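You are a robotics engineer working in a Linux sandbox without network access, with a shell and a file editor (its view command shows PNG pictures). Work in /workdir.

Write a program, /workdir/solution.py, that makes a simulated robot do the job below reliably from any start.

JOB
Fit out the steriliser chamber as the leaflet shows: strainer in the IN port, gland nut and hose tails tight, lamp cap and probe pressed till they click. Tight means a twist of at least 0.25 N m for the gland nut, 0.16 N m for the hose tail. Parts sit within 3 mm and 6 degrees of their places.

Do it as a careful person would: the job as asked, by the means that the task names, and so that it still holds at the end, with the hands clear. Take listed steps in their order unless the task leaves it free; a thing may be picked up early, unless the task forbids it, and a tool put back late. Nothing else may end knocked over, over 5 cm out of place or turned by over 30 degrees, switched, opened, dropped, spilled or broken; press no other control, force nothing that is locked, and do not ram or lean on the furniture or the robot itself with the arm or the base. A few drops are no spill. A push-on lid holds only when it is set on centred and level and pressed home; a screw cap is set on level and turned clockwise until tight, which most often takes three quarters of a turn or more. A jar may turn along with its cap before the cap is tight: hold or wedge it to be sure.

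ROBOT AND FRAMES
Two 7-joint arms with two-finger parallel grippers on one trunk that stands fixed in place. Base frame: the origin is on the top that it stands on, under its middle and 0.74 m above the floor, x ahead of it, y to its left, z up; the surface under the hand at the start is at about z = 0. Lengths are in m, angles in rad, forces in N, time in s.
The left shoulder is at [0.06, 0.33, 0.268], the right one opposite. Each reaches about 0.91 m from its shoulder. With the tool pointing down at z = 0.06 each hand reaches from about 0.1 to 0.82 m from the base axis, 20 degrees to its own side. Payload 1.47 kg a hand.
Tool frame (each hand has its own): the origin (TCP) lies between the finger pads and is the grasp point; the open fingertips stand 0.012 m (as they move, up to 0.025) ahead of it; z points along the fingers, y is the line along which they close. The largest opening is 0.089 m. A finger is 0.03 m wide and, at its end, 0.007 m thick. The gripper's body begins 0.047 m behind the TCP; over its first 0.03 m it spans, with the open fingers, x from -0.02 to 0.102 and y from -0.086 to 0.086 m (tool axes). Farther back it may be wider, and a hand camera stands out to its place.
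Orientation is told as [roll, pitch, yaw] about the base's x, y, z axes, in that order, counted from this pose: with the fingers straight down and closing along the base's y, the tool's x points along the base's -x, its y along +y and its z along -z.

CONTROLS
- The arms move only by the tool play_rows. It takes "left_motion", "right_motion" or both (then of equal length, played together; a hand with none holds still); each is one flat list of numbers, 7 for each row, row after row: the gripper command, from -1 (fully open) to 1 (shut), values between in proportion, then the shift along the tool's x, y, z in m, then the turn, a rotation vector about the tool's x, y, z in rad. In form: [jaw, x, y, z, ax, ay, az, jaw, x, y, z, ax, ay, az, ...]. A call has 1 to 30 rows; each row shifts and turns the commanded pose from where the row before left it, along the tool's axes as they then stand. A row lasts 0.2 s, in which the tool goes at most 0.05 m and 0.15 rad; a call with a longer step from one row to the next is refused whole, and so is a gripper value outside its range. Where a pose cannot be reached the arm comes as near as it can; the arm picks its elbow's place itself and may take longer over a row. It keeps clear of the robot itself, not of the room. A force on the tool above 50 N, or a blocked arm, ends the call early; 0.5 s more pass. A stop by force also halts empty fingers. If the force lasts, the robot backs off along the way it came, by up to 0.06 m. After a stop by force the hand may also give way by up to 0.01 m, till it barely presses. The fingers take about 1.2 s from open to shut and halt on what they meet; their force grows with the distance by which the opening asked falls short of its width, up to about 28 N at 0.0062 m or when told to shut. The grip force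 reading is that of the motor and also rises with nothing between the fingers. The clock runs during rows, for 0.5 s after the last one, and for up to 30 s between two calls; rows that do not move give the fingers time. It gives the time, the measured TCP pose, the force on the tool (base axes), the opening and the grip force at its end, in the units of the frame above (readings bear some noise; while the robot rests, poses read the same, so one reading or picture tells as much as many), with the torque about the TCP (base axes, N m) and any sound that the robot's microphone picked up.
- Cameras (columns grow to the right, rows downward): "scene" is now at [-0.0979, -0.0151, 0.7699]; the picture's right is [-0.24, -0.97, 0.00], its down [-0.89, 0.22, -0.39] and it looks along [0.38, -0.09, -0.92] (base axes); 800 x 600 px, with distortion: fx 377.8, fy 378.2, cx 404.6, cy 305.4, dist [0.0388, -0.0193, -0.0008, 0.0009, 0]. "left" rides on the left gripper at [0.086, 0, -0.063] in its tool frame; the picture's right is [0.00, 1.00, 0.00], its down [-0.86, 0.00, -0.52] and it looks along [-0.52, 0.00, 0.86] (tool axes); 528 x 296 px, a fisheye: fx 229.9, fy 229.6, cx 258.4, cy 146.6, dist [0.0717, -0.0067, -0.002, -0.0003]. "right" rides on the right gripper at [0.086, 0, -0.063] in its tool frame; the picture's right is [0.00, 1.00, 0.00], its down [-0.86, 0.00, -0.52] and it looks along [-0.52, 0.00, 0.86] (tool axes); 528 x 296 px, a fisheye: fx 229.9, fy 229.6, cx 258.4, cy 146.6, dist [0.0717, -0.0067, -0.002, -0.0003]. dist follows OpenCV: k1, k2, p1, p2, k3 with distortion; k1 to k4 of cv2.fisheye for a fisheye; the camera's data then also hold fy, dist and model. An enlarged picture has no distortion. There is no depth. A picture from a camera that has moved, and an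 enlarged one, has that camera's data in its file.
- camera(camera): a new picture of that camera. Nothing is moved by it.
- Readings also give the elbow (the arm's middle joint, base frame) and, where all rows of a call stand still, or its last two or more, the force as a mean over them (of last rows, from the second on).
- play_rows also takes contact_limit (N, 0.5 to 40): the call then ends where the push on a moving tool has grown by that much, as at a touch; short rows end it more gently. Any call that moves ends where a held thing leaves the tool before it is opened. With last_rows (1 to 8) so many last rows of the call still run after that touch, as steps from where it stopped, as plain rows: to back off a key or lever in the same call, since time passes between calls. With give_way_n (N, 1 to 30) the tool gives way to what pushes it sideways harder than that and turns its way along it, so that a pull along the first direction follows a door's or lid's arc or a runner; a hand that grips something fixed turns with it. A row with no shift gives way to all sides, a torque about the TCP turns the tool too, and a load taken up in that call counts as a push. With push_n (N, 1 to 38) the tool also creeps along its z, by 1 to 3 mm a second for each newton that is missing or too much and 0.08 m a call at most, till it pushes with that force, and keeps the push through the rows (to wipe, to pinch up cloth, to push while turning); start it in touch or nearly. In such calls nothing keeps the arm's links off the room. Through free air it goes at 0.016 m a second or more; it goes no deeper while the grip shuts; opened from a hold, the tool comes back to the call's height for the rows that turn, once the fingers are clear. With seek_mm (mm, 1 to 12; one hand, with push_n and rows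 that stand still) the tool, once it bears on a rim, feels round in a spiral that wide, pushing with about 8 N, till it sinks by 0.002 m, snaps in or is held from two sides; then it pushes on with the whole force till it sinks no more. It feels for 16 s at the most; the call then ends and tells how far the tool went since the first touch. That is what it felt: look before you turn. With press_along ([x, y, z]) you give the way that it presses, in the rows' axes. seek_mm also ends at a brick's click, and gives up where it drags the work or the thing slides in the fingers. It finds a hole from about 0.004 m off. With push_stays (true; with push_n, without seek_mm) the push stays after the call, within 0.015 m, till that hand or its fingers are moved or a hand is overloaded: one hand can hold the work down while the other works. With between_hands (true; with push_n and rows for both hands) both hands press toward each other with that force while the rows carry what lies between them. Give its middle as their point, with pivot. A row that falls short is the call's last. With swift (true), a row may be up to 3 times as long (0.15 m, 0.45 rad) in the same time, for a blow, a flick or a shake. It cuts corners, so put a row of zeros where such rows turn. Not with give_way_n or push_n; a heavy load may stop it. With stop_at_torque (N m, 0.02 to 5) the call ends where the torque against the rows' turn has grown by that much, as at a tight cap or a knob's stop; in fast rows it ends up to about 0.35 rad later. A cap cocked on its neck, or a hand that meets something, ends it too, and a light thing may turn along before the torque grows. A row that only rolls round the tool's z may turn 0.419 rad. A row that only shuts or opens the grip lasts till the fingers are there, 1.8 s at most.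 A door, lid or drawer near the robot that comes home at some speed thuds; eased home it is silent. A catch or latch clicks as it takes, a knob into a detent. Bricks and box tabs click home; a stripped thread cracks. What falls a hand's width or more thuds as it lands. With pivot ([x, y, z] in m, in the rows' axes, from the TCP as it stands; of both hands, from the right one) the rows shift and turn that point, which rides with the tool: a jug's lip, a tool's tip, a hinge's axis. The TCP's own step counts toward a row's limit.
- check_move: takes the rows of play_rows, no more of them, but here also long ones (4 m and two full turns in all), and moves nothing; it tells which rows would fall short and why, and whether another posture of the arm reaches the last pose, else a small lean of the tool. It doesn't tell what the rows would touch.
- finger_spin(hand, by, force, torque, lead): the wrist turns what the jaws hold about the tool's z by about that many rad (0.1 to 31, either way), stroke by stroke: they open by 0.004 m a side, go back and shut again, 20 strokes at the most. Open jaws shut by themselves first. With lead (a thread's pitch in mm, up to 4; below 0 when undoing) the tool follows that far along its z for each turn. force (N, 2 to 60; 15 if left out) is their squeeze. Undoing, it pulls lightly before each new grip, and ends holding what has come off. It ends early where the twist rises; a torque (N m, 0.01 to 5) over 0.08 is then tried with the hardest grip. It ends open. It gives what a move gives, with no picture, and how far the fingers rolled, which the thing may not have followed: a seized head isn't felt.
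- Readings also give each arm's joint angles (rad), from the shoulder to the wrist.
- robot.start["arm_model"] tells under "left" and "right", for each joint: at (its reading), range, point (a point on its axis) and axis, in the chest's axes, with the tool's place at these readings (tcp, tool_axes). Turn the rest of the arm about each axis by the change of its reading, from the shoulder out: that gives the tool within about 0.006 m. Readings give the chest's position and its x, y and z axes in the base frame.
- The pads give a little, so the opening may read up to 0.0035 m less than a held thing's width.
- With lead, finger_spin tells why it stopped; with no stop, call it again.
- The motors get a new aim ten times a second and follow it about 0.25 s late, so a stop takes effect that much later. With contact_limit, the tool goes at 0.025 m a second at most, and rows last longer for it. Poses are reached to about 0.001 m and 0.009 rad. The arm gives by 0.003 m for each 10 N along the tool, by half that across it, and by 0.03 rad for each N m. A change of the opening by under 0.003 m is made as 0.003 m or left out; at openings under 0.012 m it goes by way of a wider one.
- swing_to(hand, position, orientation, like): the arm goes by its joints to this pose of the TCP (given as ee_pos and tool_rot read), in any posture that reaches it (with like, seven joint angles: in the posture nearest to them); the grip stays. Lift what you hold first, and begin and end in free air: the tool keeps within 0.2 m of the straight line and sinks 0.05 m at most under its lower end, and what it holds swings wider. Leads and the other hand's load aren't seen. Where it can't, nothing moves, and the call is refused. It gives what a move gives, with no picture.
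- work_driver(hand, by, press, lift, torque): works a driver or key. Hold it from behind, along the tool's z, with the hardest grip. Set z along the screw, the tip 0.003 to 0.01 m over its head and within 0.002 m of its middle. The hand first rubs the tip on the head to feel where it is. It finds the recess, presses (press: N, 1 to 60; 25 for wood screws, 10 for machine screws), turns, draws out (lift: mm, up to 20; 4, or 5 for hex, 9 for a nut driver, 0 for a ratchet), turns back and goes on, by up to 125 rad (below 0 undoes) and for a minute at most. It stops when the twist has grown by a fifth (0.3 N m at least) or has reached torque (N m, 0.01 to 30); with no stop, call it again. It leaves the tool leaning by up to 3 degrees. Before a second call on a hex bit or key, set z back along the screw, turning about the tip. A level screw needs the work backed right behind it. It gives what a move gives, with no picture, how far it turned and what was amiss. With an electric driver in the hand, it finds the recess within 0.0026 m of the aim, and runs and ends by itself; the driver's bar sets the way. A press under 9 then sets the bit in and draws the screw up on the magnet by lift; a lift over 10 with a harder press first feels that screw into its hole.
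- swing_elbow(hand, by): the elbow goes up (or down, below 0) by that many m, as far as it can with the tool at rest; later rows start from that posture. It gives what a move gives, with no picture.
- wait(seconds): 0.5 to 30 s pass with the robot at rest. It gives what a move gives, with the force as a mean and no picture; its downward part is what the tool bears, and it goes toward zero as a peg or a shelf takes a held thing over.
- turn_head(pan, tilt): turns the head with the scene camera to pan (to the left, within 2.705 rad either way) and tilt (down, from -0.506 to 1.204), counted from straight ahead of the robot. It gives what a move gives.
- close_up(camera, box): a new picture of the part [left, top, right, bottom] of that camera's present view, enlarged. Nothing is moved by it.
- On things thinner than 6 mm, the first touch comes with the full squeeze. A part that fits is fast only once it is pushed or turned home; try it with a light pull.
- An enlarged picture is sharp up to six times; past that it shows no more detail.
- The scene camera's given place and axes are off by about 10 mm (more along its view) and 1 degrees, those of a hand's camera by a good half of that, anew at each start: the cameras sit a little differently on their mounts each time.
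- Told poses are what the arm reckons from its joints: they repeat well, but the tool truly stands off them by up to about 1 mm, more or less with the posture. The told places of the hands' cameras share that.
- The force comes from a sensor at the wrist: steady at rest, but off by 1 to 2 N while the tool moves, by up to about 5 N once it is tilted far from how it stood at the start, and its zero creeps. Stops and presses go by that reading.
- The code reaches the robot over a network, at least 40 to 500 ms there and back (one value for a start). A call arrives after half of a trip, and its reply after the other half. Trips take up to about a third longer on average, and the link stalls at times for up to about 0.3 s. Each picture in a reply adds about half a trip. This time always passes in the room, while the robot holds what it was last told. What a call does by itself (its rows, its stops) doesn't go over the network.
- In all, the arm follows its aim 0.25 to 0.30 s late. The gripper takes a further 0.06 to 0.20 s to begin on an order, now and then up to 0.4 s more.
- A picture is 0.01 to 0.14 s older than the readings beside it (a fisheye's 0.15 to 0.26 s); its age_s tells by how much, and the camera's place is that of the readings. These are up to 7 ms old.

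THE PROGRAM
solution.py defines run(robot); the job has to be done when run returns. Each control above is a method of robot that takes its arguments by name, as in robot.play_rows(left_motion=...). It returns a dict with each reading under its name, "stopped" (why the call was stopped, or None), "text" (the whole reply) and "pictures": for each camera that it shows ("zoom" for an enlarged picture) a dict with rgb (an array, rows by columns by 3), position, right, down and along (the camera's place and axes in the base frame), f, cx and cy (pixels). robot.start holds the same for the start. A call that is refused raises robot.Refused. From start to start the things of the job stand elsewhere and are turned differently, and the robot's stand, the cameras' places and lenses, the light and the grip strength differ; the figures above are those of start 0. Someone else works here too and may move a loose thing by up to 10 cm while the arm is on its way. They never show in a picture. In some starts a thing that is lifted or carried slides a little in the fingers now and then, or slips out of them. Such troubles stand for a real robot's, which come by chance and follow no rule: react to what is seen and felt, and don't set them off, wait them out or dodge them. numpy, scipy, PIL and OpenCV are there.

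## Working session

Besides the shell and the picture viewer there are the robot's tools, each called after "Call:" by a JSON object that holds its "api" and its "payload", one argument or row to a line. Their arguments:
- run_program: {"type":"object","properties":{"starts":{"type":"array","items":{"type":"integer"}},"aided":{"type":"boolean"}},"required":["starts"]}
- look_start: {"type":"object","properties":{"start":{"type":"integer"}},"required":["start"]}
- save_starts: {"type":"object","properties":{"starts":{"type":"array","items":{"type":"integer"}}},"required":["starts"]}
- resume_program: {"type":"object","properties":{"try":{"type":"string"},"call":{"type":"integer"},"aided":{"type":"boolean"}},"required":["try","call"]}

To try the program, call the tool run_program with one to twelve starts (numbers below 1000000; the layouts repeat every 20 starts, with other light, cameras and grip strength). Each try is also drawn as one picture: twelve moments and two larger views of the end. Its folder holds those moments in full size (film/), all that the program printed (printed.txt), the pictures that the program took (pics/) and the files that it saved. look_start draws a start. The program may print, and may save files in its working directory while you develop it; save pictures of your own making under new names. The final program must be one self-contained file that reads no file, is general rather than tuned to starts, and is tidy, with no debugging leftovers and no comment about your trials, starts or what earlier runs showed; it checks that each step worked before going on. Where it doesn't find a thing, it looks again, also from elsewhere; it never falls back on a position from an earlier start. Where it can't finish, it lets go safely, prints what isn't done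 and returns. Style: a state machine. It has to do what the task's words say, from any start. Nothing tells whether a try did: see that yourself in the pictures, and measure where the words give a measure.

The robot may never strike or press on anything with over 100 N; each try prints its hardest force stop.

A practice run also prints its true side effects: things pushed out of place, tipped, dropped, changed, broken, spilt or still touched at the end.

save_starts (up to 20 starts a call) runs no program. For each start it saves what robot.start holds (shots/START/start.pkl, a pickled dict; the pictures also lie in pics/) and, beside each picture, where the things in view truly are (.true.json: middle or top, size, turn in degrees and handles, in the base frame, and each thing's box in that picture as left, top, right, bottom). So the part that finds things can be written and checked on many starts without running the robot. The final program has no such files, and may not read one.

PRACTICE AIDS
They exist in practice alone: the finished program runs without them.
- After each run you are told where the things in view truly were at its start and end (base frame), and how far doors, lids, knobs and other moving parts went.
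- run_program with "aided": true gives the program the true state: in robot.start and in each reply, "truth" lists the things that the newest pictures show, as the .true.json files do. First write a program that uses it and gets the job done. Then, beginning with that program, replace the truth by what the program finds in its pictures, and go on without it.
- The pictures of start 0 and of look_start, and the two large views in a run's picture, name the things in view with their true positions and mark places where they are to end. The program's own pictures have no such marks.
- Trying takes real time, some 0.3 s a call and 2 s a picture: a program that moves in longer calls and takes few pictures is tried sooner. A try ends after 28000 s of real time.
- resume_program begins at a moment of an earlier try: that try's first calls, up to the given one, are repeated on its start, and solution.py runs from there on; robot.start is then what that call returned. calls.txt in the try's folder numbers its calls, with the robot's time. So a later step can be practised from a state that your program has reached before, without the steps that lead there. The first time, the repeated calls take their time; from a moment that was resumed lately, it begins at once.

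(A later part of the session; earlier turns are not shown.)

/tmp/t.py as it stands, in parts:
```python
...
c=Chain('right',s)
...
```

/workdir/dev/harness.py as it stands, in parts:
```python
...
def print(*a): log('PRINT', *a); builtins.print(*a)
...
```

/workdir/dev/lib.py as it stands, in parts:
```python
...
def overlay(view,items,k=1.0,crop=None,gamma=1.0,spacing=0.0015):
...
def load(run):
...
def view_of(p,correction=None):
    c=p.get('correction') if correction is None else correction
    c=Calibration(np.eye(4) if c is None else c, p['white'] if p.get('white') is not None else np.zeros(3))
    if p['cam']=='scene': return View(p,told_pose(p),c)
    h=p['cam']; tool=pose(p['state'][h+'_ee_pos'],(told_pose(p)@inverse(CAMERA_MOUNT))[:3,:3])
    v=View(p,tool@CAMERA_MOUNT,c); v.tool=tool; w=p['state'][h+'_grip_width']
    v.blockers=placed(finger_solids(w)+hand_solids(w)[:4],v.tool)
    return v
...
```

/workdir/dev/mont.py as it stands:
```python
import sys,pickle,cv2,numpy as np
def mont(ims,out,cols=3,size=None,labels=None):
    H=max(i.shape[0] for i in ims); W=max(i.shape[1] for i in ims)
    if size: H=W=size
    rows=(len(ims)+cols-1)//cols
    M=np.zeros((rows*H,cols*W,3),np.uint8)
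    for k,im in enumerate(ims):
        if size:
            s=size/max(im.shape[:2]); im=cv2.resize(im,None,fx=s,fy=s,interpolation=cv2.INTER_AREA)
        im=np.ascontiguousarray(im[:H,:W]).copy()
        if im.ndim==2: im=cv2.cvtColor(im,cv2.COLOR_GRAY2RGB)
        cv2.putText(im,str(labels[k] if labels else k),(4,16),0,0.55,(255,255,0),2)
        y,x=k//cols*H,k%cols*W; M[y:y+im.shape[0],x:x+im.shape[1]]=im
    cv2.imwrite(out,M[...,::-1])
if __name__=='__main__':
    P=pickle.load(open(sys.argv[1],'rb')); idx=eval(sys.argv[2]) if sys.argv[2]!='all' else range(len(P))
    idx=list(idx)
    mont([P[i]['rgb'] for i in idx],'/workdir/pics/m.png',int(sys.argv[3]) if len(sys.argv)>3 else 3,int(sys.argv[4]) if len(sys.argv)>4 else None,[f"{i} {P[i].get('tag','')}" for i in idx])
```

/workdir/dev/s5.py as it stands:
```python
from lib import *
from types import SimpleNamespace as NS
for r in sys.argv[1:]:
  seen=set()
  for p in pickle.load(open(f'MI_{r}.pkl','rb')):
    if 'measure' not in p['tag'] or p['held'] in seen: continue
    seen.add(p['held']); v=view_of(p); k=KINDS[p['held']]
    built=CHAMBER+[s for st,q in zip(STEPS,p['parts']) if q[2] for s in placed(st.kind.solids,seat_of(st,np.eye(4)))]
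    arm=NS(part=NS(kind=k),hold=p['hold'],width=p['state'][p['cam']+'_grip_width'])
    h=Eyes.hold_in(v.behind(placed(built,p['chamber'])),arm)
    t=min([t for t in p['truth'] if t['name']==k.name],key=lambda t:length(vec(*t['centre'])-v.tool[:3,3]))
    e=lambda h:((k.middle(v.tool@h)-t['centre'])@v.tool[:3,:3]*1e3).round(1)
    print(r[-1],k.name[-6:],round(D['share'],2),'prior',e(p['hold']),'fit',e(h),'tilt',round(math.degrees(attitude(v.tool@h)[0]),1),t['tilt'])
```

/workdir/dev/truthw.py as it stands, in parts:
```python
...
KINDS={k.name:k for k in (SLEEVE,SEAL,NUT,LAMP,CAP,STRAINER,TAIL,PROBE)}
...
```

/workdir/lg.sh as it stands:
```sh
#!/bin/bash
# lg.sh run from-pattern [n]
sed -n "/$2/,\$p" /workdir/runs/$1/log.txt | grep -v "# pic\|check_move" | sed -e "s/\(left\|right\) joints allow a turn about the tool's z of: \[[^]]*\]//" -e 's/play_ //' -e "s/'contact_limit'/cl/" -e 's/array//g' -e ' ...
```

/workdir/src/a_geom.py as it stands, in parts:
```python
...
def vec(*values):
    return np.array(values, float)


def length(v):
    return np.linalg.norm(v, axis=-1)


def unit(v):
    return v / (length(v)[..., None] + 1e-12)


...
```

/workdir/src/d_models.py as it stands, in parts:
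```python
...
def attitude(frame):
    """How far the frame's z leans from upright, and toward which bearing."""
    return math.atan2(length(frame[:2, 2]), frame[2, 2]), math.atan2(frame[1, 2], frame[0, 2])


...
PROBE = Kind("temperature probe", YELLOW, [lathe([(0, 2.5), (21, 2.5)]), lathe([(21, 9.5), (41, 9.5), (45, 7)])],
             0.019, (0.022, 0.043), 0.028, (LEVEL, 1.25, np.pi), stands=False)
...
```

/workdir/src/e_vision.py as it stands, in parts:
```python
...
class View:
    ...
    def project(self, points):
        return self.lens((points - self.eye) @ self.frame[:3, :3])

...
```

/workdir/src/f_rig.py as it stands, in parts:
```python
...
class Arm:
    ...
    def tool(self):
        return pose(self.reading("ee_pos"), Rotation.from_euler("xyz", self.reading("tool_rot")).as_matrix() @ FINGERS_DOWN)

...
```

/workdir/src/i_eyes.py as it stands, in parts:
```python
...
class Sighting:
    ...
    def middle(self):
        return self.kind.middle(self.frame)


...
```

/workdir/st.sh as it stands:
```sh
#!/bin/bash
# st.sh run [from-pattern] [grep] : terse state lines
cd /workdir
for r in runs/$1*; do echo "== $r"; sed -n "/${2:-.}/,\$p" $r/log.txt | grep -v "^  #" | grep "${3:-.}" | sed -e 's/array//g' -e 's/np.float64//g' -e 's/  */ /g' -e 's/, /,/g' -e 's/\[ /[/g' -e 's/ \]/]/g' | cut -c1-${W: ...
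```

```bash
cd /workdir; ./st.sh 030; f() { sed -e "s/\(left\|right\) joints allow a turn about the tool's z of: \[[^]]*\]//" -e 's/play_ //' -e 's/array//g' -e 's/, /,/g' -e 's/  */ /g' -e "s/{'stop_at_torque': 0.12}/S/" -e 's/stopped in row \([0-9]*\).*/stop\1/' -e 's/ p \[[^]]*\]//' -e 's/ F \[[^]]*\]//' | cut -c1-150; }; grep -B22 "SCREWED" runs/030_start0/log.txt | f
```

```text
== runs/030_start0
tool [320.7 9.7 84.6] [0.4 0.5 0.2]
STATE screw tail call 390 time 756.4 real 10
SCREWED hose tail tight on IN [18.78 0.25 -2. 0.]
STATE check tail call 453 time 880.0 real 472
INSPECT hose tail 0.53 0.61 (([-0.1,-0.3,0.2]),([0.,124.])) true ([0.32,0.01,0.071],(-0.0),0)
HEARD 'snap' 1
PRESSED True lamp cap clicked on 1.2 1
STATE choose tail call 463 time 896.1 real 523
PLAN hose tail left tilt 1.32 cost 2.1 fits False take [197.8 -75.8 30.5] put [131.5 -84.9 30.5]
STATE take tail call 463 time 896.1 real 531
LOCATE hose tail True 0.45 [192.8 -82.1 16.] err [0.8 -0.1 0.] (90,[0.0,0.032]) [90. -136.]
STATE set_down tail call 474 time 931.1 real 624
STATE choose tail call 479 time 943.5 real 668
PLAN hose tail left tilt 1.02 cost 1.9 fits False take [143.6 -78. 31.8] put [312.1 -306.3 27.8]
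STATE take tail call 479 time 943.5 real 672
LOCATE hose tail True 0.44 [139.8 -77.6 16.] err [0.8 0.4 0.] (90,[-0.002,0.034]) [90. 30.]
STATE set_down tail call 487 time 964.1 real 735
STATE choose tail call 494 time 980.2 real 809
PLAN hose tail right tilt 0.0 cost 1.6 fits True take [320.6 -320.4 27.5] put [320.3 -150.2 109.5]
STATE take tail call 494 time 980.2 real 810
LOCATE hose tail True 0.51 [319.8 -322.2 23.] err [-0.2 -0.2 0.] (0,[0.0,0.046]) [0. 0.]
STATE insert tail call 506 time 1007.0 real 882
MEASURE hose tail 0.38 mouth-nom [-0.1 -0.1 0.4] foot-mouth [-0.1 0.2 14.9] axis [0.001 0.001] est-true (([0.2,-0. ,0.2]),0)
INSERTED hose tail tight on OUT [-0.1 -0.5 87.2]
STATE screw tail call 513 time 1015.6 real 911
SCREWED hose tail tight on OUT [18.68 0.24 -0.7 1.2]
STATE check tail call 570 time 1131.2 real 1277
INSPECT hose tail 0.47 0.94 (([0.1,-0.5,1.2]),([0.,24.])) true ([0.32,-0.15,0.105],(-0.0),0)
STATE choose probe call 573 time 1134.7 real 1286
PLAN temperature probe left tilt -1.57 cost 1.2 fits False take [407.7 339.6 27.] put [415. 351.3 27.]
STATE take probe call 573 time 1134.7 real 1295
LOCATE temperature probe True 0.67 [416.1 342.3 9.5] err [-0.9 1.3 -0.5] (90,[0.0,0.019]) [90. -170.]
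STATE set_down probe call 582 time 1164.8 real 1359
STATE choose probe call 587 time 1175.5 real 1384
PLAN temperature probe left tilt -1.02 cost 2.0 fits True take [412.9 347.6 31.2] put [247.1 -54.7 75.1]
STATE take probe call 587 time 1175.5 real 1388
LOCATE temperature probe True 0.45 [417.2 361.5 9.5] err [-0.8 0.5 -0.5] (90,[-0.002,0.022]) [90. -119.]
STATE insert probe call 595 time 1195.4 real 1431
MEASURE temperature probe 0.46 mouth-nom [0.6 -0.3 0.4] foot-mouth [2.7 -4. 15.5] axis [-0.094 0.088] est-true (([2. ,-0.8,1.2]),1)
MEASURE temperature probe 0.43 mouth-nom [0.5 -0.5 0.] foot-mouth [0.7 -0.2 14.5] axis [-0.01 0.003] est-true (([1.7,-1.1,1.]),7)
MEASURE temperature probe 0.4 mouth-nom [0.7 -0.5 -0.1] foot-mouth [-6.1 6.3 16.8] axis [0.231 -0.232] est-true (([2.6,-1. ,0.]),23)
MEASURE temperature probe 0.38 mouth-nom [-0.2 0.2 0.6] foot-mouth [1. -1.3 13.4] axis [0.002 -0.001] est-true (([1.6,-0.6,1.5]),3)
INSERTED probe clicked in [2.2 -2.4 48.8]
STATE check probe call 620 time 1241.5 real 1585
INSPECT temperature probe 0.45 0.94 (([-0.1,-0. ,15.2]),([0.,-124.])) true ([0.262,-0.071,0.072],(15.5),2)
STATE press probe call 623 time 1244.5 real 1593
PRESSED False probe clicked in 5.7 0
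STATE check probe call 634 time 1273.8 real 1670
INSPECT temperature probe 0.61 0.92 (([0.1,0.7,5.6]),([0.,89.])) true ([0.262,-0.07,0.063],(6.5),1)
STATE press probe call 637 time 1276.1 real 1678
PRESSED False probe clicked in 5.1 0
STATE check probe call 644 time 1296.0 real 1731
INSPECT temperature probe 0.62 0.93 (([0.1,0.1,4.5]),([0.,-65.])) true ([0.262,-0.07,0.062],(5.5),1)
STATE press probe call 647 time 1298.4 real 1739
PRESSED False probe clicked in 5.1 0
STATE check probe call 654 time 1317.3 real 1788
INSPECT temperature probe 0.61 0.92 (([0.2,-0.1,4.9]),([0.,-68.])) true ([0.262,-0.07,0.062],(5.5),1)
STATE press probe call 657 time 1319.6 real 1794
PRINT PRESS: the left hand fell short
STATE recover probe call 665 time 1339.5 real 1847
STATE check probe call 667 time 1344.1 real 1859
INSPECT temperature probe 0.7 0.91 (([0.1,0.3,1.]),([0.,78.])) true ([0.262,-0.07,0.06],(3.5),1)
STATE press probe call 675 time 1357.4 real 1890
HEARD 'snap' 2
PRESSED True probe clicked in 0.3 1
STATE check probe call 683 time 1369.8 real 1923
INSPECT temperature probe 0.72 0.94 (([0.4,0.1,-0.1]),([0.,90.])) true ([0.262,-0.07,0.057],(0.5),1)
STATE choose choose call 686 time 1372.3 real 1931
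STATE leave leave call 686 time 1372.3 real 1931
PRINT The chamber is fitted out.
 # 430 854.0 r (6,[0.0,0.0,0.0],[0.0,0.0,-2.0]) [-0.002,0.005,-0.597] T [-0.07,0.03,0.01] w 0.04 0.1 
 # 431 855.3 r (1,[0.0,0.0,0.0],[0.0,0.0,0.0]) [0.003,0.005,-0.6] T [-0.01,-0.02,0.0] w 0.032 24.3 
 # 432 857.5 r (21,[0.0,0.0,0.5],[0.0,0.0,2.0]) S [0.002,0.007,-1.133] T [-0.08,0.08,-0.15] w 0.032 24.7 | stop7
 # 433 858.7 r (1,[0.0,0.0,0.0],[0.0,0.0,0.0]) [0.002,0.007,-1.133] T [-0.05,0.09,0.0] w 0.04 0.0 
 # 434 859.9 r (2,[-1.0,-0.4,2.1],[0.0,-0.01,-0.54]) [-0.002,0.002,-0.587] T [-0.1,0.07,0.01] w 0.04 0.2 
 # 435 861.3 r (1,[0.0,0.0,0.0],[0.0,0.0,0.0]) [-0.002,0.002,-0.59] T [-0.1,0.04,0.02] w 0.032 25.1 
 # 436 862.3 r (1,[0.0,0.0,0.0],[0.0,0.0,0.02]) [-0.002,0.002,-0.597] T [-0.13,0.08,0.18] w 0.032 24.9 
 # 437 863.3 r (1,[0.0,0.0,0.0],[0.0,0.0,0.02]) [-0.002,0.002,-0.615] T [-0.12,0.08,0.17] w 0.032 25.4 
 # 438 864.2 r (1,[0.0,0.0,0.0],[0.0,0.0,0.02]) [-0.002,0.002,-0.627] T [-0.17,0.05,0.18] w 0.032 25.0 
 # 439 865.3 r (1,[0.0,0.0,0.0],[0.0,0.0,0.02]) [0.0,-0.002,-0.649] T [-0.11,0.01,0.19] w 0.032 25.5 
 # 440 866.2 r (1,[0.0,0.0,0.0],[0.0,0.0,0.02]) [0.0,-0.001,-0.661] T [-0.12,0.04,0.19] w 0.032 25.2 
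 # 441 867.2 r (1,[0.0,0.0,0.0],[0.0,0.0,0.02]) [0.0,-0.002,-0.677] T [-0.1,0.04,0.21] w 0.032 25.3 
 # 442 868.2 r (1,[0.0,0.0,0.0],[0.0,0.0,0.02]) [0.0,-0.002,-0.693] T [-0.1,0.08,0.21] w 0.032 25.1 
 # 443 869.2 r (1,[0.0,0.0,0.0],[0.0,0.0,0.02]) [0.0,-0.002,-0.709] T [-0.08,0.08,0.22] w 0.032 24.9 
 # 444 870.2 r (1,[0.0,0.0,0.0],[0.0,0.0,0.02]) [0.0,-0.002,-0.728] T [-0.13,0.05,0.23] w 0.032 24.8 
 # 445 871.2 r (1,[0.0,0.0,0.0],[0.0,0.0,0.02]) [0.0,0.0,-0.738] T [-0.11,0.05,0.25] w 0.032 24.7 
 # 446 872.2 r (1,[0.0,0.0,0.0],[0.0,0.0,0.02]) [0.0,0.0,-0.757] T [-0.08,0.1,0.26] w 0.032 25.1 
 # 447 873.2 r (1,[0.0,0.0,0.0],[0.0,0.0,0.02]) [-0.002,0.0,-0.771] T [-0.07,0.1,0.25] w 0.032 25.5 
 # 448 874.2 r (1,[0.0,0.0,0.0],[0.0,0.0,0.02]) [-0.002,0.001,-0.789] T [-0.08,0.08,0.28] w 0.032 25.0 
 # 450 876.5 r (1,[0.0,0.0,0.0],[0.0,0.0,0.02]) [0.002,-0.004,-0.805] T [-0.12,0.13,0.24] w 0.032 24.7 
 # 451 877.5 r (1,[0.0,0.0,0.0],[0.0,0.0,0.02]) [0.002,-0.003,-0.82] T [-0.06,0.06,0.27] w 0.032 24.5 
 # 453 880.0 r (1,[0.0,0.0,0.0],[0.0,0.0,0.0]) [0.0,-0.004,-0.829] T [-0.07,0.05,0.01] w 0.04 0.0 
SCREWED hose tail tight on IN [18.78 0.25 -2. 0. ]
--
 # 548 1100.2 r (1,[0.0,0.0,0.0],[0.0,0.0,0.0]) [0.007,0.005,0.888] T [-0.08,0.1,0.0] w 0.0403 0.1 
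 # 549 1102.2 r (6,[0.0,0.0,0.0],[0.0,0.0,-1.9]) [0.002,-0.005,2.792] T [-0.06,0.04,0.0] w 0.0403 0.0 
 # 550 1103.6 r (1,[0.0,0.0,0.0],[0.0,0.0,0.0]) [0.003,-0.003,2.794] T [-0.13,0.07,0.01] w 0.032 24.0 
 # 551 1108.4 r (20,[0.0,0.0,0.5],[0.0,0.0,1.9]) S [0.005,0.0,0.895] T [-0.09,0.03,0.04] w 0.032 23.9 
 # 552 1109.6 r (1,[0.0,0.0,0.0],[0.0,0.0,0.0]) [0.003,-0.002,0.894] T [-0.08,0.05,0.0] w 0.04 0.1 
 # 553 1111.7 r (6,[0.0,0.0,0.0],[0.0,0.0,-1.9]) [-0.002,-0.002,2.794] T [-0.08,0.05,0.0] w 0.04 0.0 
 # 554 1113.3 r (1,[0.0,0.0,0.0],[0.0,0.0,0.0]) [-0.002,-0.002,2.794] T [-0.09,0.09,0.0] w 0.0317 24.4 
 # 555 1114.8 r (20,[0.0,0.0,0.5],[0.0,0.0,1.9]) S [0.002,-0.004,2.572] T [-0.13,0.06,-0.14] w 0.0317 23.9 | stop4
 # 556 1116.2 r (1,[0.0,0.0,0.0],[0.0,0.0,0.0]) [0.002,-0.004,2.572] T [-0.1,0.05,0.0] w 0.0408 0.2 
 # 557 1117.2 r (1,[-0.0,-0.2,1.5],[0.0,0.0,-0.22]) [-0.002,0.002,2.8] T [-0.09,0.05,0.0] w 0.0408 0.1 
 # 558 1118.6 r (1,[0.0,0.0,0.0],[0.0,0.0,0.0]) [0.0,0.002,2.798] T [-0.16,0.07,0.02] w 0.032 26.0 
 # 559 1119.6 r (1,[0.0,0.0,0.0],[0.0,0.0,0.02]) [0.0,0.002,2.787] T [-0.1,0.06,0.15] w 0.032 25.7 
 # 560 1120.6 r (1,[0.0,0.0,0.0],[0.0,0.0,0.02]) [0.0,0.002,2.764] T [-0.15,0.03,0.17] w 0.032 26.2 
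 # 561 1121.6 r (1,[0.0,0.0,0.0],[0.0,0.0,0.02]) [0.0,0.002,2.754] T [-0.09,0.04,0.18] w 0.032 25.8 
 # 562 1122.6 r (1,[0.0,0.0,0.0],[0.0,0.0,0.02]) [0.0,0.002,2.735] T [-0.1,0.03,0.19] w 0.032 26.4 
 # 563 1123.6 r (1,[0.0,0.0,0.0],[0.0,0.0,0.02]) [0.0,0.001,2.725] T [-0.1,0.06,0.21] w 0.032 26.3 
 # 564 1124.6 r (1,[0.0,0.0,0.0],[0.0,0.0,0.02]) [0.0,0.002,2.704] T [-0.09,0.07,0.21] w 0.032 25.7 
 # 565 1125.6 r (1,[0.0,0.0,0.0],[0.0,0.0,0.02]) [0.0,0.002,2.693] T [-0.05,0.06,0.22] w 0.032 26.3 
 # 566 1126.6 r (1,[0.0,0.0,0.0],[0.0,0.0,0.02]) [0.0,0.002,2.677] T [-0.11,0.05,0.23] w 0.032 26.0 
 # 567 1127.5 r (1,[0.0,0.0,0.0],[0.0,0.0,0.02]) [0.0,0.002,2.662] T [-0.08,0.01,0.25] w 0.032 26.7 
 # 568 1128.5 r (1,[0.0,0.0,0.0],[0.0,0.0,0.02]) [0.0,0.002,2.642] T [-0.11,0.05,0.26] w 0.032 26.2 
 # 570 1131.2 r (1,[0.0,0.0,0.0],[0.0,0.0,0.0]) [0.0,0.002,2.632] T [-0.1,0.03,0.0] w 0.04 0.0 
SCREWED hose tail tight on OUT [18.68 0.24 -0.7 1.2 ]
```

```bash
cd /workdir; ./lg.sh 030_start0 "STATE insert probe" 100 230 | grep -v "swing\|STATE\|INSPECT" | sed -e 's/stopped in row \([0-9]*\) ([a-z]* hand)/stop\1/' -e 's/ w 0.0 2[0-9.]*//'; ./lg.sh 030_start0 "INSPECT hose tail 0.53" 10 230 | grep -v "swing\|STATE\|INSPECT"
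```

```text
 # 597 1197.5 l (2,[20.9,-0.0,-34.1],[0.0,0.0,0.0]) p [394.3,321.5,138.4] [0.0,0.55,-2.08] F [0.4,-1.8,0.5] T [0.18,0.05,0.1] w 0.0189 28.3 
 # 600 1205.5 l (4,[85.2,0.0,52.3],[0.0,0.0,0.0]) p [246.9,-54.8,106.2] [0.007,-1.018,-0.789] F [-0.5,-0.5,2.3] T [0.27,0.17,0.1] w 0.0189 27.9 
MEASURE temperature probe 0.46 mouth-nom [ 0.6 -0.3 0.4] foot-mouth [ 2.7 -4. 15.5] axis [-0.094 0.088] est-true (([ 2. ,-0.8, 1.2]),1)
 # 603 1209.0 l (2,[-1.7,0.9,-0.8],[-0.0,0.13,0.0]) p [247.6,-54.3,107.8] [0.009,-0.89,-0.791] F [-0.1,-0.4,1.8] T [0.21,0.15,0.03] w 0.0189 27.7 
MEASURE temperature probe 0.43 mouth-nom [ 0.5 -0.5 0. ] foot-mouth [ 0.7 -0.2 14.5] axis [-0.01 0.003] est-true (([ 1.7,-1.1, 1. ]),7)
 # 606 1212.3 l (1,[8.0,-0.2,6.3],[-0.0,0.01,0.0]) p [247.5,-54.1,97.5] [-0.002,-0.885,-0.782] F [0.3,-0.7,2.1] T [0.27,0.22,0.04] w 0.0189 27.7 
 # 607 1214.1 l (8,[9.2,-0.0,7.6],[0.0,0.0,0.0]) {cl: 4.0} p [247.5,-54.9,94.4] [-0.002,-0.885,-0.782] F [0.1,-0.7,2.6] T [0.24,0.16,0.06] w 0.0189 27.9 | stop5: TOUCH
 # 608 1224.3 l (2,[0.0,0.0,0.0],[0.0,0.0,0.0]) {'push_n': 8,'seek_mm': 4,'press_along': [0.7713250145892666,-0.00025465039097291814,0.6364414010905057]} p [239.6,-55.5,75.5] [-0.002,-0.894,-0.81] F [-0.2,-0.8,2.4] T [0.27,0.17,0.
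 # 609 1226.3 l (6,[-28.0,6.6,-16.6],[-0.02,0.01,-0.01]) p [248.3,-55.0,107.7] [0.002,-0.881,-0.786] F [-0.2,-0.7,1.5] T [0.23,0.12,0.07] w 0.0189 28.1 
MEASURE temperature probe 0.4 mouth-nom [ 0.7 -0.5 -0.1] foot-mouth [-6.1 6.3 16.8] axis [ 0.231 -0.232] est-true (([ 2.6,-1. , 0. ]),23)
 # 612 1230.0 l (3,[8.1,0.0,3.2],[-0.0,-0.33,-0.0]) p [246.4,-53.2,98.9] [0.0,-1.218,-0.785] F [-0.3,-0.8,1.9] T [0.26,0.21,0.11] w 0.0189 28.1 
MEASURE temperature probe 0.38 mouth-nom [-0.2 0.2 0.6] foot-mouth [ 1. -1.3 13.4] axis [ 0.002 -0.001] est-true (([ 1.6,-0.6, 1.5]),3)
 # 615 1233.2 l (1,[9.4,-0.1,2.2],[0.0,-0.0,-0.0]) p [245.8,-52.5,89.5] [0.0,-1.216,-0.787] F [-0.3,-0.6,2.0] T [0.25,0.2,0.09] w 0.0189 27.8 
 # 616 1235.2 l (8,[11.1,0.0,4.1],[0.0,0.0,0.0]) {cl: 4.0} p [246.2,-53.0,85.4] [-0.005,-1.225,-0.78] F [1.1,-2.1,2.7] T [0.2,0.15,0.09] w 0.0189 27.7 | stop6: TOUCH
 # 617 1238.0 l (2,[0.0,0.0,0.0],[0.0,0.0,0.0]) {'push_n': 8,'seek_mm': 4,'press_along': [0.938936279717669,2.20969830756961e-05,0.34409106664031086]} p [247.2,-54.2,78.0] [0.003,-1.244,-0.789] F [0.0,-0.8,3.7] T [0.23,0.17,0.1] w
 # 618 1238.9 l (1,[0.9,-0.0,0.3],[0.0,0.0,0.0]) {cl: 4.0} p [247.1,-54.2,78.0] [0.002,-1.246,-0.787] F [-0.6,0.2,5.3] T [0.26,0.18,0.11] w 0.0189 28.4 
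 # 619 1240.3 l (8,[10.0,-0.0,3.4],[0.0,0.0,0.0]) {cl: 5} p [247.0,-54.1,78.1] [0.002,-1.25,-0.787] F [-0.3,-0.5,3.4] T [0.25,0.2,0.08] w 0.0189 28.1 | stop3: TOUCH
INSERTED probe clicked in [ 2.2 -2.4 48.8]
 # 620 1241.5 l (1,[0.0,0.0,0.0],[0.0,0.0,0.0]) p [247.0,-54.0,77.9] [0.002,-1.248,-0.787] F [-0.3,-0.6,2.2] T [0.26,0.21,0.09] w 0.0275 0.0 
 # 621 1243.3 l (5,[-52.9,0.1,-17.9],[0.0,0.0,0.0]) p [247.0,-54.3,133.8] [0.002,-1.248,-0.785] F [-0.3,-0.5,2.2] T [0.24,0.21,0.07] w 0.0275 0.0 
 # 624 1247.1 l (1,[0.0,0.0,0.0],[0.0,0.0,0.0]) p [246.9,-54.2,133.6] [0.0,-1.25,-0.785] F [-0.4,-0.8,2.1] T [0.25,0.2,0.11] 
 # 628 1254.1 l (2,[0.0,0.0,40.0],[0.0,0.0,0.0]) p [262.9,-69.3,134.2] [0.0,0.002,0.0] F [0.2,-1.5,0.4] T [0.22,0.01,0.02] 
 # 629 1255.1 l (1,[0.0,0.0,10.0],[0.0,0.0,0.0]) p [262.7,-69.2,124.8] [0.0,0.002,0.0] F [0.2,-1.3,0.4] T [0.19,0.02,0.01] 
 # 630 1261.2 l (30,[0.0,0.0,29.4],[0.0,0.0,0.0]) {cl: 25} p [262.9,-69.9,110.4] [0.002,0.003,-0.002] F [-0.4,-0.6,1.5] T [0.22,0.0,0.02] | stop27: TOUCH
 # 631 1266.2 l (25,[0.0,0.0,24.2],[0.0,0.0,0.0]) {cl: 40} p [263.0,-70.8,110.0] [0.0,0.002,-0.002] F [-0.5,-1.4,1.5] T [0.2,0.02,0.01] | stop21: TOUCH
 # 632 1271.8 l (24,[0.0,0.0,23.8],[0.0,0.0,0.0]) p [263.8,-72.3,108.9] [-0.005,0.003,-0.002] F [-8.6,13.7,44.9] T [0.71,0.39,0.01] 
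 # 633 1272.8 l (1,[1.1,2.7,-25.6],[-0.0,-0.0,-0.0]) p [262.0,-66.3,111.0] [0.003,-0.005,0.0] F [-0.3,-1.2,0.1] T [0.19,-0.05,0.01] 
 # 634 1273.8 l (1,[-0.9,-3.1,-23.5],[0.0,0.0,0.0]) p [262.7,-70.0,134.6] [0.0,-0.002,0.0] F [0.1,-1.4,0.4] T [0.23,0.0,0.01] 
PRESSED False probe clicked in 5.7 0
 # 635 1274.8 l (1,[0.0,0.0,0.0],[0.0,0.0,0.0]) p [262.6,-70.0,135.1] [0.0,-0.002,0.0] F [0.0,-1.3,0.6] T [0.22,-0.02,0.01] 
 # 639 1278.4 l (1,[0.0,0.0,9.6],[0.0,0.0,0.0]) p [262.6,-69.9,125.4] [0.0,-0.002,0.0] F [0.2,-1.0,0.4] T [0.15,0.01,0.01] 
 # 640 1279.4 l (1,[0.0,0.0,10.0],[0.0,0.0,0.0]) p [261.9,-69.6,114.9] [0.002,-0.002,0.0] F [0.1,-1.2,0.5] T [0.17,-0.01,0.02] 
 # 641 1284.4 l (29,[0.0,0.0,28.6],[0.0,0.0,0.0]) {cl: 25} p [263.0,-71.0,108.9] [0.002,0.0,0.0] F [0.3,-0.5,1.6] T [0.19,0.0,0.03] | stop21: TOUCH
 # 642 1289.6 l (23,[0.0,0.0,22.7],[0.0,0.0,0.0]) {cl: 40} p [262.9,-73.0,108.5] [-0.003,-0.001,-0.002] F [-1.0,-0.4,2.4] T [0.21,0.04,0.02] | stop22: TOUCH
 # 643 1295.0 l (23,[0.0,0.1,22.3],[0.0,0.0,0.0]) p [264.4,-75.0,108.3] [0.0,0.004,0.0] F [-0.5,0.5,3.2] T [0.2,0.04,0.02] | stops so far: 1,the hardest at 51 N | stop23: the force on the tool pas
 # 644 1296.0 l (1,[1.7,5.5,-16.5],[0.0,-0.0,0.0]) p [261.9,-68.8,123.7] [-0.002,0.002,0.0] F [0.1,-1.1,0.3] T [0.18,0.0,0.02] | stops so far: 1,the hardest at 51 N
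PRESSED False probe clicked in 5.1 0
 # 645 1297.1 l (1,[0.0,0.0,-9.2],[0.0,0.0,0.0]) p [262.5,-68.8,133.6] [-0.002,0.002,0.0] F [0.1,-1.7,0.0] T [0.24,-0.01,0.02] | stops so far: 1,the hardest at 51 N
 # 649 1300.5 l (1,[0.0,0.0,10.3],[0.0,0.0,0.0]) p [262.9,-69.7,123.5] [-0.002,0.002,0.0] F [0.1,-1.1,0.3] T [0.16,-0.01,0.01] | stops so far: 1,the hardest at 51 N
 # 650 1301.5 l (1,[0.0,0.0,10.0],[0.0,0.0,0.0]) p [262.0,-68.9,113.4] [-0.002,0.004,0.0] F [0.2,-1.1,0.3] T [0.16,0.01,0.02] | stops so far: 1,the hardest at 51 N
 # 651 1305.8 l (28,[0.0,0.0,27.5],[0.0,0.0,0.0]) {cl: 25} p [263.2,-70.2,108.7] [0.0,0.004,0.0] F [0.2,-1.3,0.7] T [0.17,-0.01,0.02] | stops so far: 1,the hardest at 51 N | stop18: TOUCH
 # 652 1310.7 l (23,[0.0,0.0,22.5],[0.0,0.0,0.0]) {cl: 40} p [262.7,-70.4,108.5] [-0.002,0.004,-0.001] F [-0.9,-0.7,2.1] T [0.17,0.07,0.02] | stops so far: 1,the hardest at 51 N | stop21: TOUCH
 # 653 1316.3 l (23,[0.0,0.0,22.3],[0.0,0.0,0.0]) p [264.0,-71.7,108.3] [0.0,0.005,0.0] F [-0.5,-0.2,1.4] T [0.15,0.0,0.01] | stops so far: 2,the hardest at 51 N | stop23: the force on the tool pa
 # 654 1317.3 l (1,[1.3,2.2,-15.4],[0.0,-0.0,0.0]) p [262.7,-69.6,123.0] [-0.004,0.002,0.0] F [0.3,-1.2,0.4] T [0.19,0.03,0.0] | stops so far: 2,the hardest at 51 N
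PRESSED False probe clicked in 5.1 0
 # 655 1318.3 l (1,[0.0,0.0,-10.3],[0.0,0.0,0.0]) p [262.5,-69.7,133.9] [-0.004,0.002,0.0] F [0.0,-1.0,0.0] T [0.17,-0.01,0.01] | stops so far: 2,the hardest at 51 N
 # 659 1321.8 l (1,[0.0,0.0,9.9],[0.0,0.0,0.0]) p [263.0,-69.4,123.7] [-0.002,0.004,0.0] F [0.1,-1.2,0.4] T [0.2,-0.01,0.02] | stops so far: 2,the hardest at 51 N
 # 660 1322.8 l (1,[0.0,0.0,10.0],[0.0,0.0,0.0]) p [262.9,-70.0,114.1] [-0.002,0.002,0.0] F [0.0,-1.1,0.2] T [0.16,-0.01,0.02] | stops so far: 2,the hardest at 51 N
 # 661 1327.4 l (28,[0.0,0.0,27.9],[0.0,0.0,0.0]) {cl: 25} p [263.1,-70.4,108.4] [-0.002,0.004,0.0] F [-0.1,-0.4,1.7] T [0.19,-0.01,0.02] | stops so far: 2,the hardest at 51 N | stop19: TOUCH
 # 662 1332.3 l (23,[0.0,0.0,22.2],[0.0,0.0,0.0]) {cl: 40} p [263.1,-70.9,108.2] [-0.002,0.004,-0.002] F [-0.1,-0.7,1.7] T [0.2,0.01,0.0] | stops so far: 2,the hardest at 51 N | stop21: TOUCH
 # 663 1337.5 l (22,[0.0,0.0,22.0],[0.0,0.0,0.0]) p [263.8,-72.3,107.8] [-0.004,0.004,-0.002] F [-8.0,15.6,44.3] T [0.71,0.37,0.01] | stops so far: 2,the hardest at 51 N
 # 664 1338.5 l (1,[1.1,2.7,-16.3],[-0.0,-0.0,-0.0]) p [262.4,-69.5,106.0] [-0.005,-0.005,-0.004] F [0.2,-2.6,6.0] T [0.09,0.03,0.03] | stops so far: 2,the hardest at 51 N
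 # 665 1339.5 l (1,[-0.5,-0.1,-18.1],[-0.01,0.0,-0.0]) p [262.0,-66.6,119.9] [0.004,0.004,0.007] F [0.1,-1.1,0.3] T [0.17,0.0,0.02] | stops so far: 2,the hardest at 51 N
PRINT PRESS: the left hand fell short
 # 666 1340.7 l (1,[0.0,0.0,0.0],[0.0,0.0,0.0]) p [262.1,-66.9,120.0] [0.003,0.003,0.006] F [0.0,-1.0,0.4] T [0.15,-0.02,0.02] w 0.008 0.1 | stops so far: 2,the hardest at 51 N
 # 667 1344.1 l (13,[0.2,0.2,-60.0],[0.0,0.0,0.0]) {cl: 10} p [262.4,-67.5,180.5] [0.003,0.003,0.006] F [0.1,-1.0,0.2] T [0.15,0.01,0.01] w 0.008 0.1 | stops so far: 2,the hardest at 51 N
 # 669 1345.7 l (2,[0.2,0.2,-40.0],[0.0,0.0,0.0]) p [261.9,-67.6,219.6] [0.003,0.003,0.006] F [0.3,-1.0,-0.2] T [0.16,0.03,0.02] w 0.008 0.1 | stops so far: 2,the hardest at 51 N
 # 676 1359.9 r (1,[0.0,0.0,0.0],[0.0,0.0,0.0]) p [254.4,-66.0,225.8] [0.002,0.197,-0.401] F [0.4,0.8,0.2] T [-0.08,0.06,0.03] | stops so far: 2,the hardest at 51 N
 # 678 1362.0 r (4,[-16.9,-1.7,64.3],[0.04,-0.2,-0.4]) p [262.6,-69.9,159.6] [-0.003,0.003,0.002] F [0.3,0.9,0.3] T [-0.1,0.03,0.01] | stops so far: 2,the hardest at 51 N
 # 680 1363.4 r (2,[0.0,0.0,40.0],[0.0,0.0,0.0]) p [263.1,-69.5,119.6] [-0.003,0.003,0.0] F [0.1,1.1,0.2] T [-0.13,0.02,0.01] | stops so far: 2,the hardest at 51 N
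 # 681 1364.4 r (1,[0.0,0.0,10.0],[0.0,0.0,0.0]) p [262.6,-70.2,110.1] [-0.002,0.002,0.0] F [0.3,1.0,0.4] T [-0.12,0.05,0.0] | stops so far: 2,the hardest at 51 N
HEARD 'snap' 2
 # 682 1368.8 r (24,[0.0,0.0,24.0],[0.0,0.0,0.0]) {cl: 25} p [263.9,-69.3,103.5] [-0.003,0.003,0.0] F [-0.7,-0.1,2.1] T [-0.11,0.02,0.01] | heard: snap | stops so far: 2,the hardest at 51 N | stopped in row 18 (right ha
 # 683 1369.8 r (1,[0.0,0.0,-16.7],[0.0,0.0,0.0]) p [262.7,-69.4,119.7] [-0.002,0.002,0.0] F [0.0,0.7,0.1] T [-0.07,0.01,0.0] | stops so far: 2,the hardest at 51 N
PRESSED True probe clicked in 0.3 1
 # 684 1371.0 r (2,[0.0,0.0,-13.8],[0.0,0.0,0.0]) p [263.0,-69.4,134.0] [-0.002,0.002,0.0] F [0.3,0.8,0.3] T [-0.1,0.05,0.0] | stops so far: 2,the hardest at 51 N
 # 687 1374.5 r (1,[0.0,0.0,0.0],[0.0,0.0,0.0]) p [262.9,-69.5,133.7] [-0.002,0.002,0.0] F [0.2,1.0,0.3] T [-0.11,0.03,0.0] w 0.008 0.1 | stops so far: 2,the hardest at 51 N
 # 688 1377.8 r (13,[0.0,0.0,-60.0],[0.0,0.0,0.0]) {cl: 10} p [263.0,-70.0,193.6] [-0.002,0.002,0.0] F [0.3,1.1,0.5] T [-0.13,0.04,0.01] w 0.008 0.0 | stops so far: 2,the hardest at 51 N
PRINT The chamber is fitted out.
 # 457 886.0 r (1,[0.0,0.0,0.0],[0.0,0.0,0.0]) p [319.4,8.8,149.0] [0.0,-0.004,-0.829] F [0.3,0.8,0.0] T [-0.09,0.04,0.0] w 0.0 22.9 
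 # 460 889.0 r (2,[0.0,0.0,40.0],[0.0,0.0,0.0]) p [320.6,-70.1,192.0] [0.0,0.0,-0.785] F [0.3,0.6,0.3] T [-0.05,0.01,0.01] w 0.0 22.7 
 # 461 890.0 r (1,[0.0,0.0,10.0],[0.0,0.0,0.0]) p [320.1,-70.8,181.8] [0.0,0.0,-0.785] F [0.2,0.5,0.2] T [-0.05,0.03,0.0] w 0.0 23.0 
HEARD 'snap' 1
 # 462 895.1 r (26,[0.0,0.0,25.5],[0.0,0.0,0.0]) {cl: 25} p [322.6,-68.1,174.4] [0.009,0.0,-0.785] F [0.1,0.7,0.0] T [-0.08,0.0,0.01] w 0.0 22.6 | heard: snap | stopped in row 22 (right hand): TOUCH
 # 463 896.1 r (1,[0.1,-2.8,-17.4],[0.01,-0.0,0.0]) p [320.6,-70.2,192.1] [0.0,0.0,-0.785] F [0.4,0.6,0.0] T [-0.05,0.04,0.01] w 0.0 23.0 
PRESSED True lamp cap clicked on 1.2 1
```

```bash
cd /workdir/dev; cat > s10.py <<'EOF'
from lib import *
P=[p for p in load(sys.argv[1]) if 'measure' in p['tag'] and p['held']==sys.argv[2]]
ims=[]
for p in P[:4]:
    v=view_of(p); k=KINDS[p['held']]
    t=min([t for t in p['truth'] if t['name']==k.name],key=lambda t:length(vec(*t['centre'])-v.tool[:3,3]))
    f=v.tool@p['hold']
    print(p['n'],v.rgb.shape,'prior err',((k.middle(f)-t['centre'])*1e3).round(1),np.degrees(attitude(f)).round(),t['tilt'],'view dir',unit(k.middle(f)-v.eye).round(2))
    im=overlay(v,[(k.solids,f)],380/v.rgb.shape[1]); ims.append(im)
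h=max(i.shape[0] for i in ims)
cv2.imwrite('/workdir/dev/m.png',np.hstack([np.pad(i,((0,h-i.shape[0]),(0,0),(0,0))) for i in ims])[...,::-1])
EOF
python3 s10.py 030_start0 "temperature probe"
```

```text
602 (528, 528, 3) prior err [ 0.5  0.6 -0.3] [   0. -124.] 1 view dir [ 0.71 -0.69  0.14]
605 (528, 528, 3) prior err [ 1.5 -0.9  1. ] [   0. -168.] 7 view dir [ 0.72 -0.7   0.03]
611 (528, 528, 3) prior err [ 3.9 -2.3 -1. ] [  0. 167.] 23 view dir [ 0.72 -0.7   0.02]
614 (528, 528, 3) prior err [ 1.6 -0.5  1.5] [  0. 147.] 3 view dir [ 0.67 -0.65  0.35]
```

View /workdir/dev/m.png

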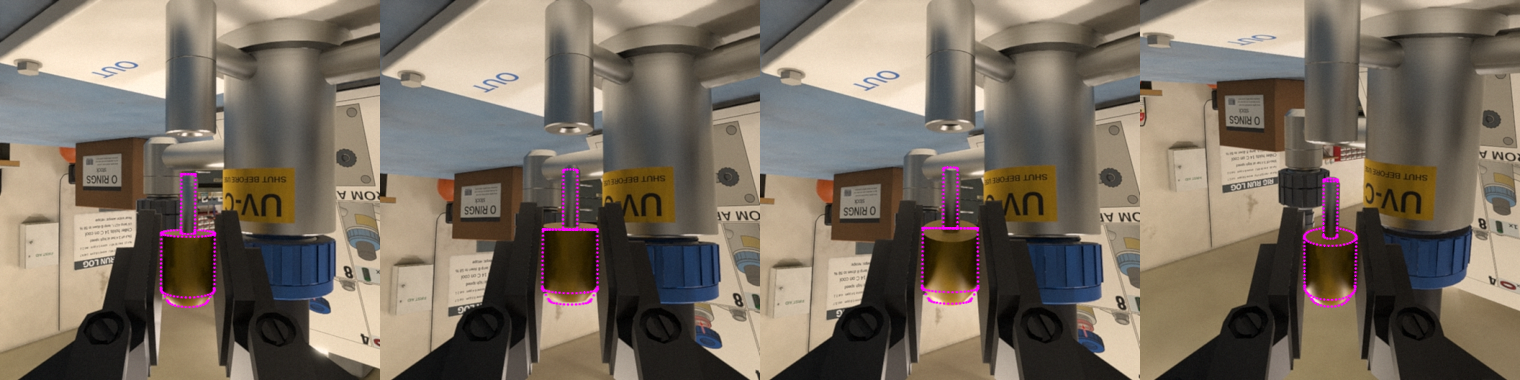

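```bash
cd /workdir/dev; python3 - <<'EOF'
from lib import *
P=[p for p in load('030_start0') if 'measure' in p['tag'] or 'inspect' in p['tag']]
pickle.dump(P,open('MI_030_start0.pkl','wb'))
P=[p for p in P if 'measure' in p['tag'] and p['held']=='temperature probe']
ims=[]
for p in P[:1]+P[3:4]:
    v=view_of(p); k=PROBE; f=v.tool@p['hold']; c=v.project(k.middle(f))
    ims.append(overlay(v,[],3,[c[0]-70,c[1]-110,c[0]+70,c[1]+110],0.6)); ims.append(overlay(v,[(k.solids,f)],3,[c[0]-70,c[1]-110,c[0]+70,c[1]+110],0.6,0.003))
h=max(i.shape[0] for i in ims)
cv2.imwrite('/workdir/dev/m.png',np.hstack([np.pad(i,((0,h-i.shape[0]),(0,0),(0,0))) for i in ims])[...,::-1])
EOF
python3 s5.py 028_start0 028_start1 028_start2 028_start3 030_start0
```

```text
0 sleeve 0.25 prior [-2.1 -0.7 -0.4] fit [-1.2 -0.4  0.1] tilt 0.4 1
0 e seal 0.54 prior [-0.8  0.7  0.9] fit [-1.   0.7  0.5] tilt 0.1 0
0 nd nut 0.56 prior [ 1.1 -0.2  1. ] fit [ 0.4 -0.3 -0.1] tilt 0.2 0
0 e lamp 0.56 prior [ 1.4 -0.9  0. ] fit [ 0.6 -0.8 -0. ] tilt 0.4 0
0 mp cap 0.6 prior [1.1 0.3 0.7] fit [0.8 0.4 0.3] tilt 1.1 0
0 rainer 0.5 prior [ 1.  -0.   0.4] fit [-0.  -0.  -0.8] tilt 0.3 0
0 e tail 0.38 prior [-2.1 -0.2 -0.2] fit [-2.  -0.3  0.1] tilt 0.3 0
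1 sleeve 0.33 prior [-0.8 -0.2  0.1] fit [-0.9 -0.  -0. ] tilt 0.3 0
1 e seal 0.57 prior [ 0.2 -0.2  0.4] fit [-0.4 -0.2 -0. ] tilt 0.4 0
1 nd nut 0.61 prior [0.  0.5 0.2] fit [-0.1  0.6 -0. ] tilt 0.4 0
1 e lamp 0.56 prior [ 0.8  0.4 -0.5] fit [ 0.5  0.2 -0.6] tilt 0.2 0
1 mp cap 0.66 prior [ 0.4 -0.4 -0.2] fit [ 0.3 -0.4 -0.4] tilt 0.8 0
1 rainer 0.55 prior [2.  0.4 0.8] fit [ 1.4  0.4 -0. ] tilt 0.4 1
1 e tail 0.41 prior [0.8 0.5 1. ] fit [0.5 0.5 0.4] tilt 0.3 0
2 sleeve 0.38 prior [-0.8  0.7  0. ] fit [-0.8  0.3  0.2] tilt 0.4 1
2 e seal 0.55 prior [-0.1  0.3  0.9] fit [-0.7  0.3  0.2] tilt 0.1 0
2 nd nut 0.5 prior [-0.6  0.1 -0.3] fit [-0.7 -0.  -0.6] tilt 0.2 0
2 e lamp 0.36 prior [ 2.2 -0.2 -1.8] fit [ 0.8 -0.  -2.1] tilt 0.8 1
2 mp cap 0.56 prior [0.3 0.3 0.5] fit [0.2 0.3 0.4] tilt 0.4 0
2 rainer 0.46 prior [ 0.9 -0.6  0.5] fit [ 0.6 -0.6  0.2] tilt 0.3 0
2 e tail 0.32 prior [ 0.4 -0.   0.6] fit [ 0.2 -0.1  0.3] tilt 0.3 0
3 sleeve 0.4 prior [-2.3  0.7 -0.5] fit [-1.   0.5  0.8] tilt 0.6 1
3 e seal 0.64 prior [-0.2 -0.1  0.6] fit [-0.8 -0.1 -0.2] tilt 0.2 0
3 nd nut 0.47 prior [-0.2 -0.1 -0.2] fit [-0.1 -0.1 -0.2] tilt 0.3 0
3 e lamp 0.6 prior [ 0.7  0.2 -0.5] fit [-0.2 -0.1 -1.3] tilt 0.4 0
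3 mp cap 0.64 prior [ 0.4 -0.1  0.6] fit [-0.  -0.1 -0. ] tilt 0.7 1
3 rainer 0.6 prior [ 0.4 -0.2  0.2] fit [ 0.2 -0.2 -0.2] tilt 0.1 0
3 e tail 0.39 prior [-0.1 -0.   0.2] fit [-0.2 -0.1 -0.1] tilt 0.4 0
0 e tail 0.38 prior [ 0.8 -0.1  0.5] fit [ 0.2 -0.2 -0.2] tilt 0.1 0
0  probe 0.46 prior [0.3 0.8 0.1] fit [-2.1  0.8  1.1] tilt 7.5 1
```

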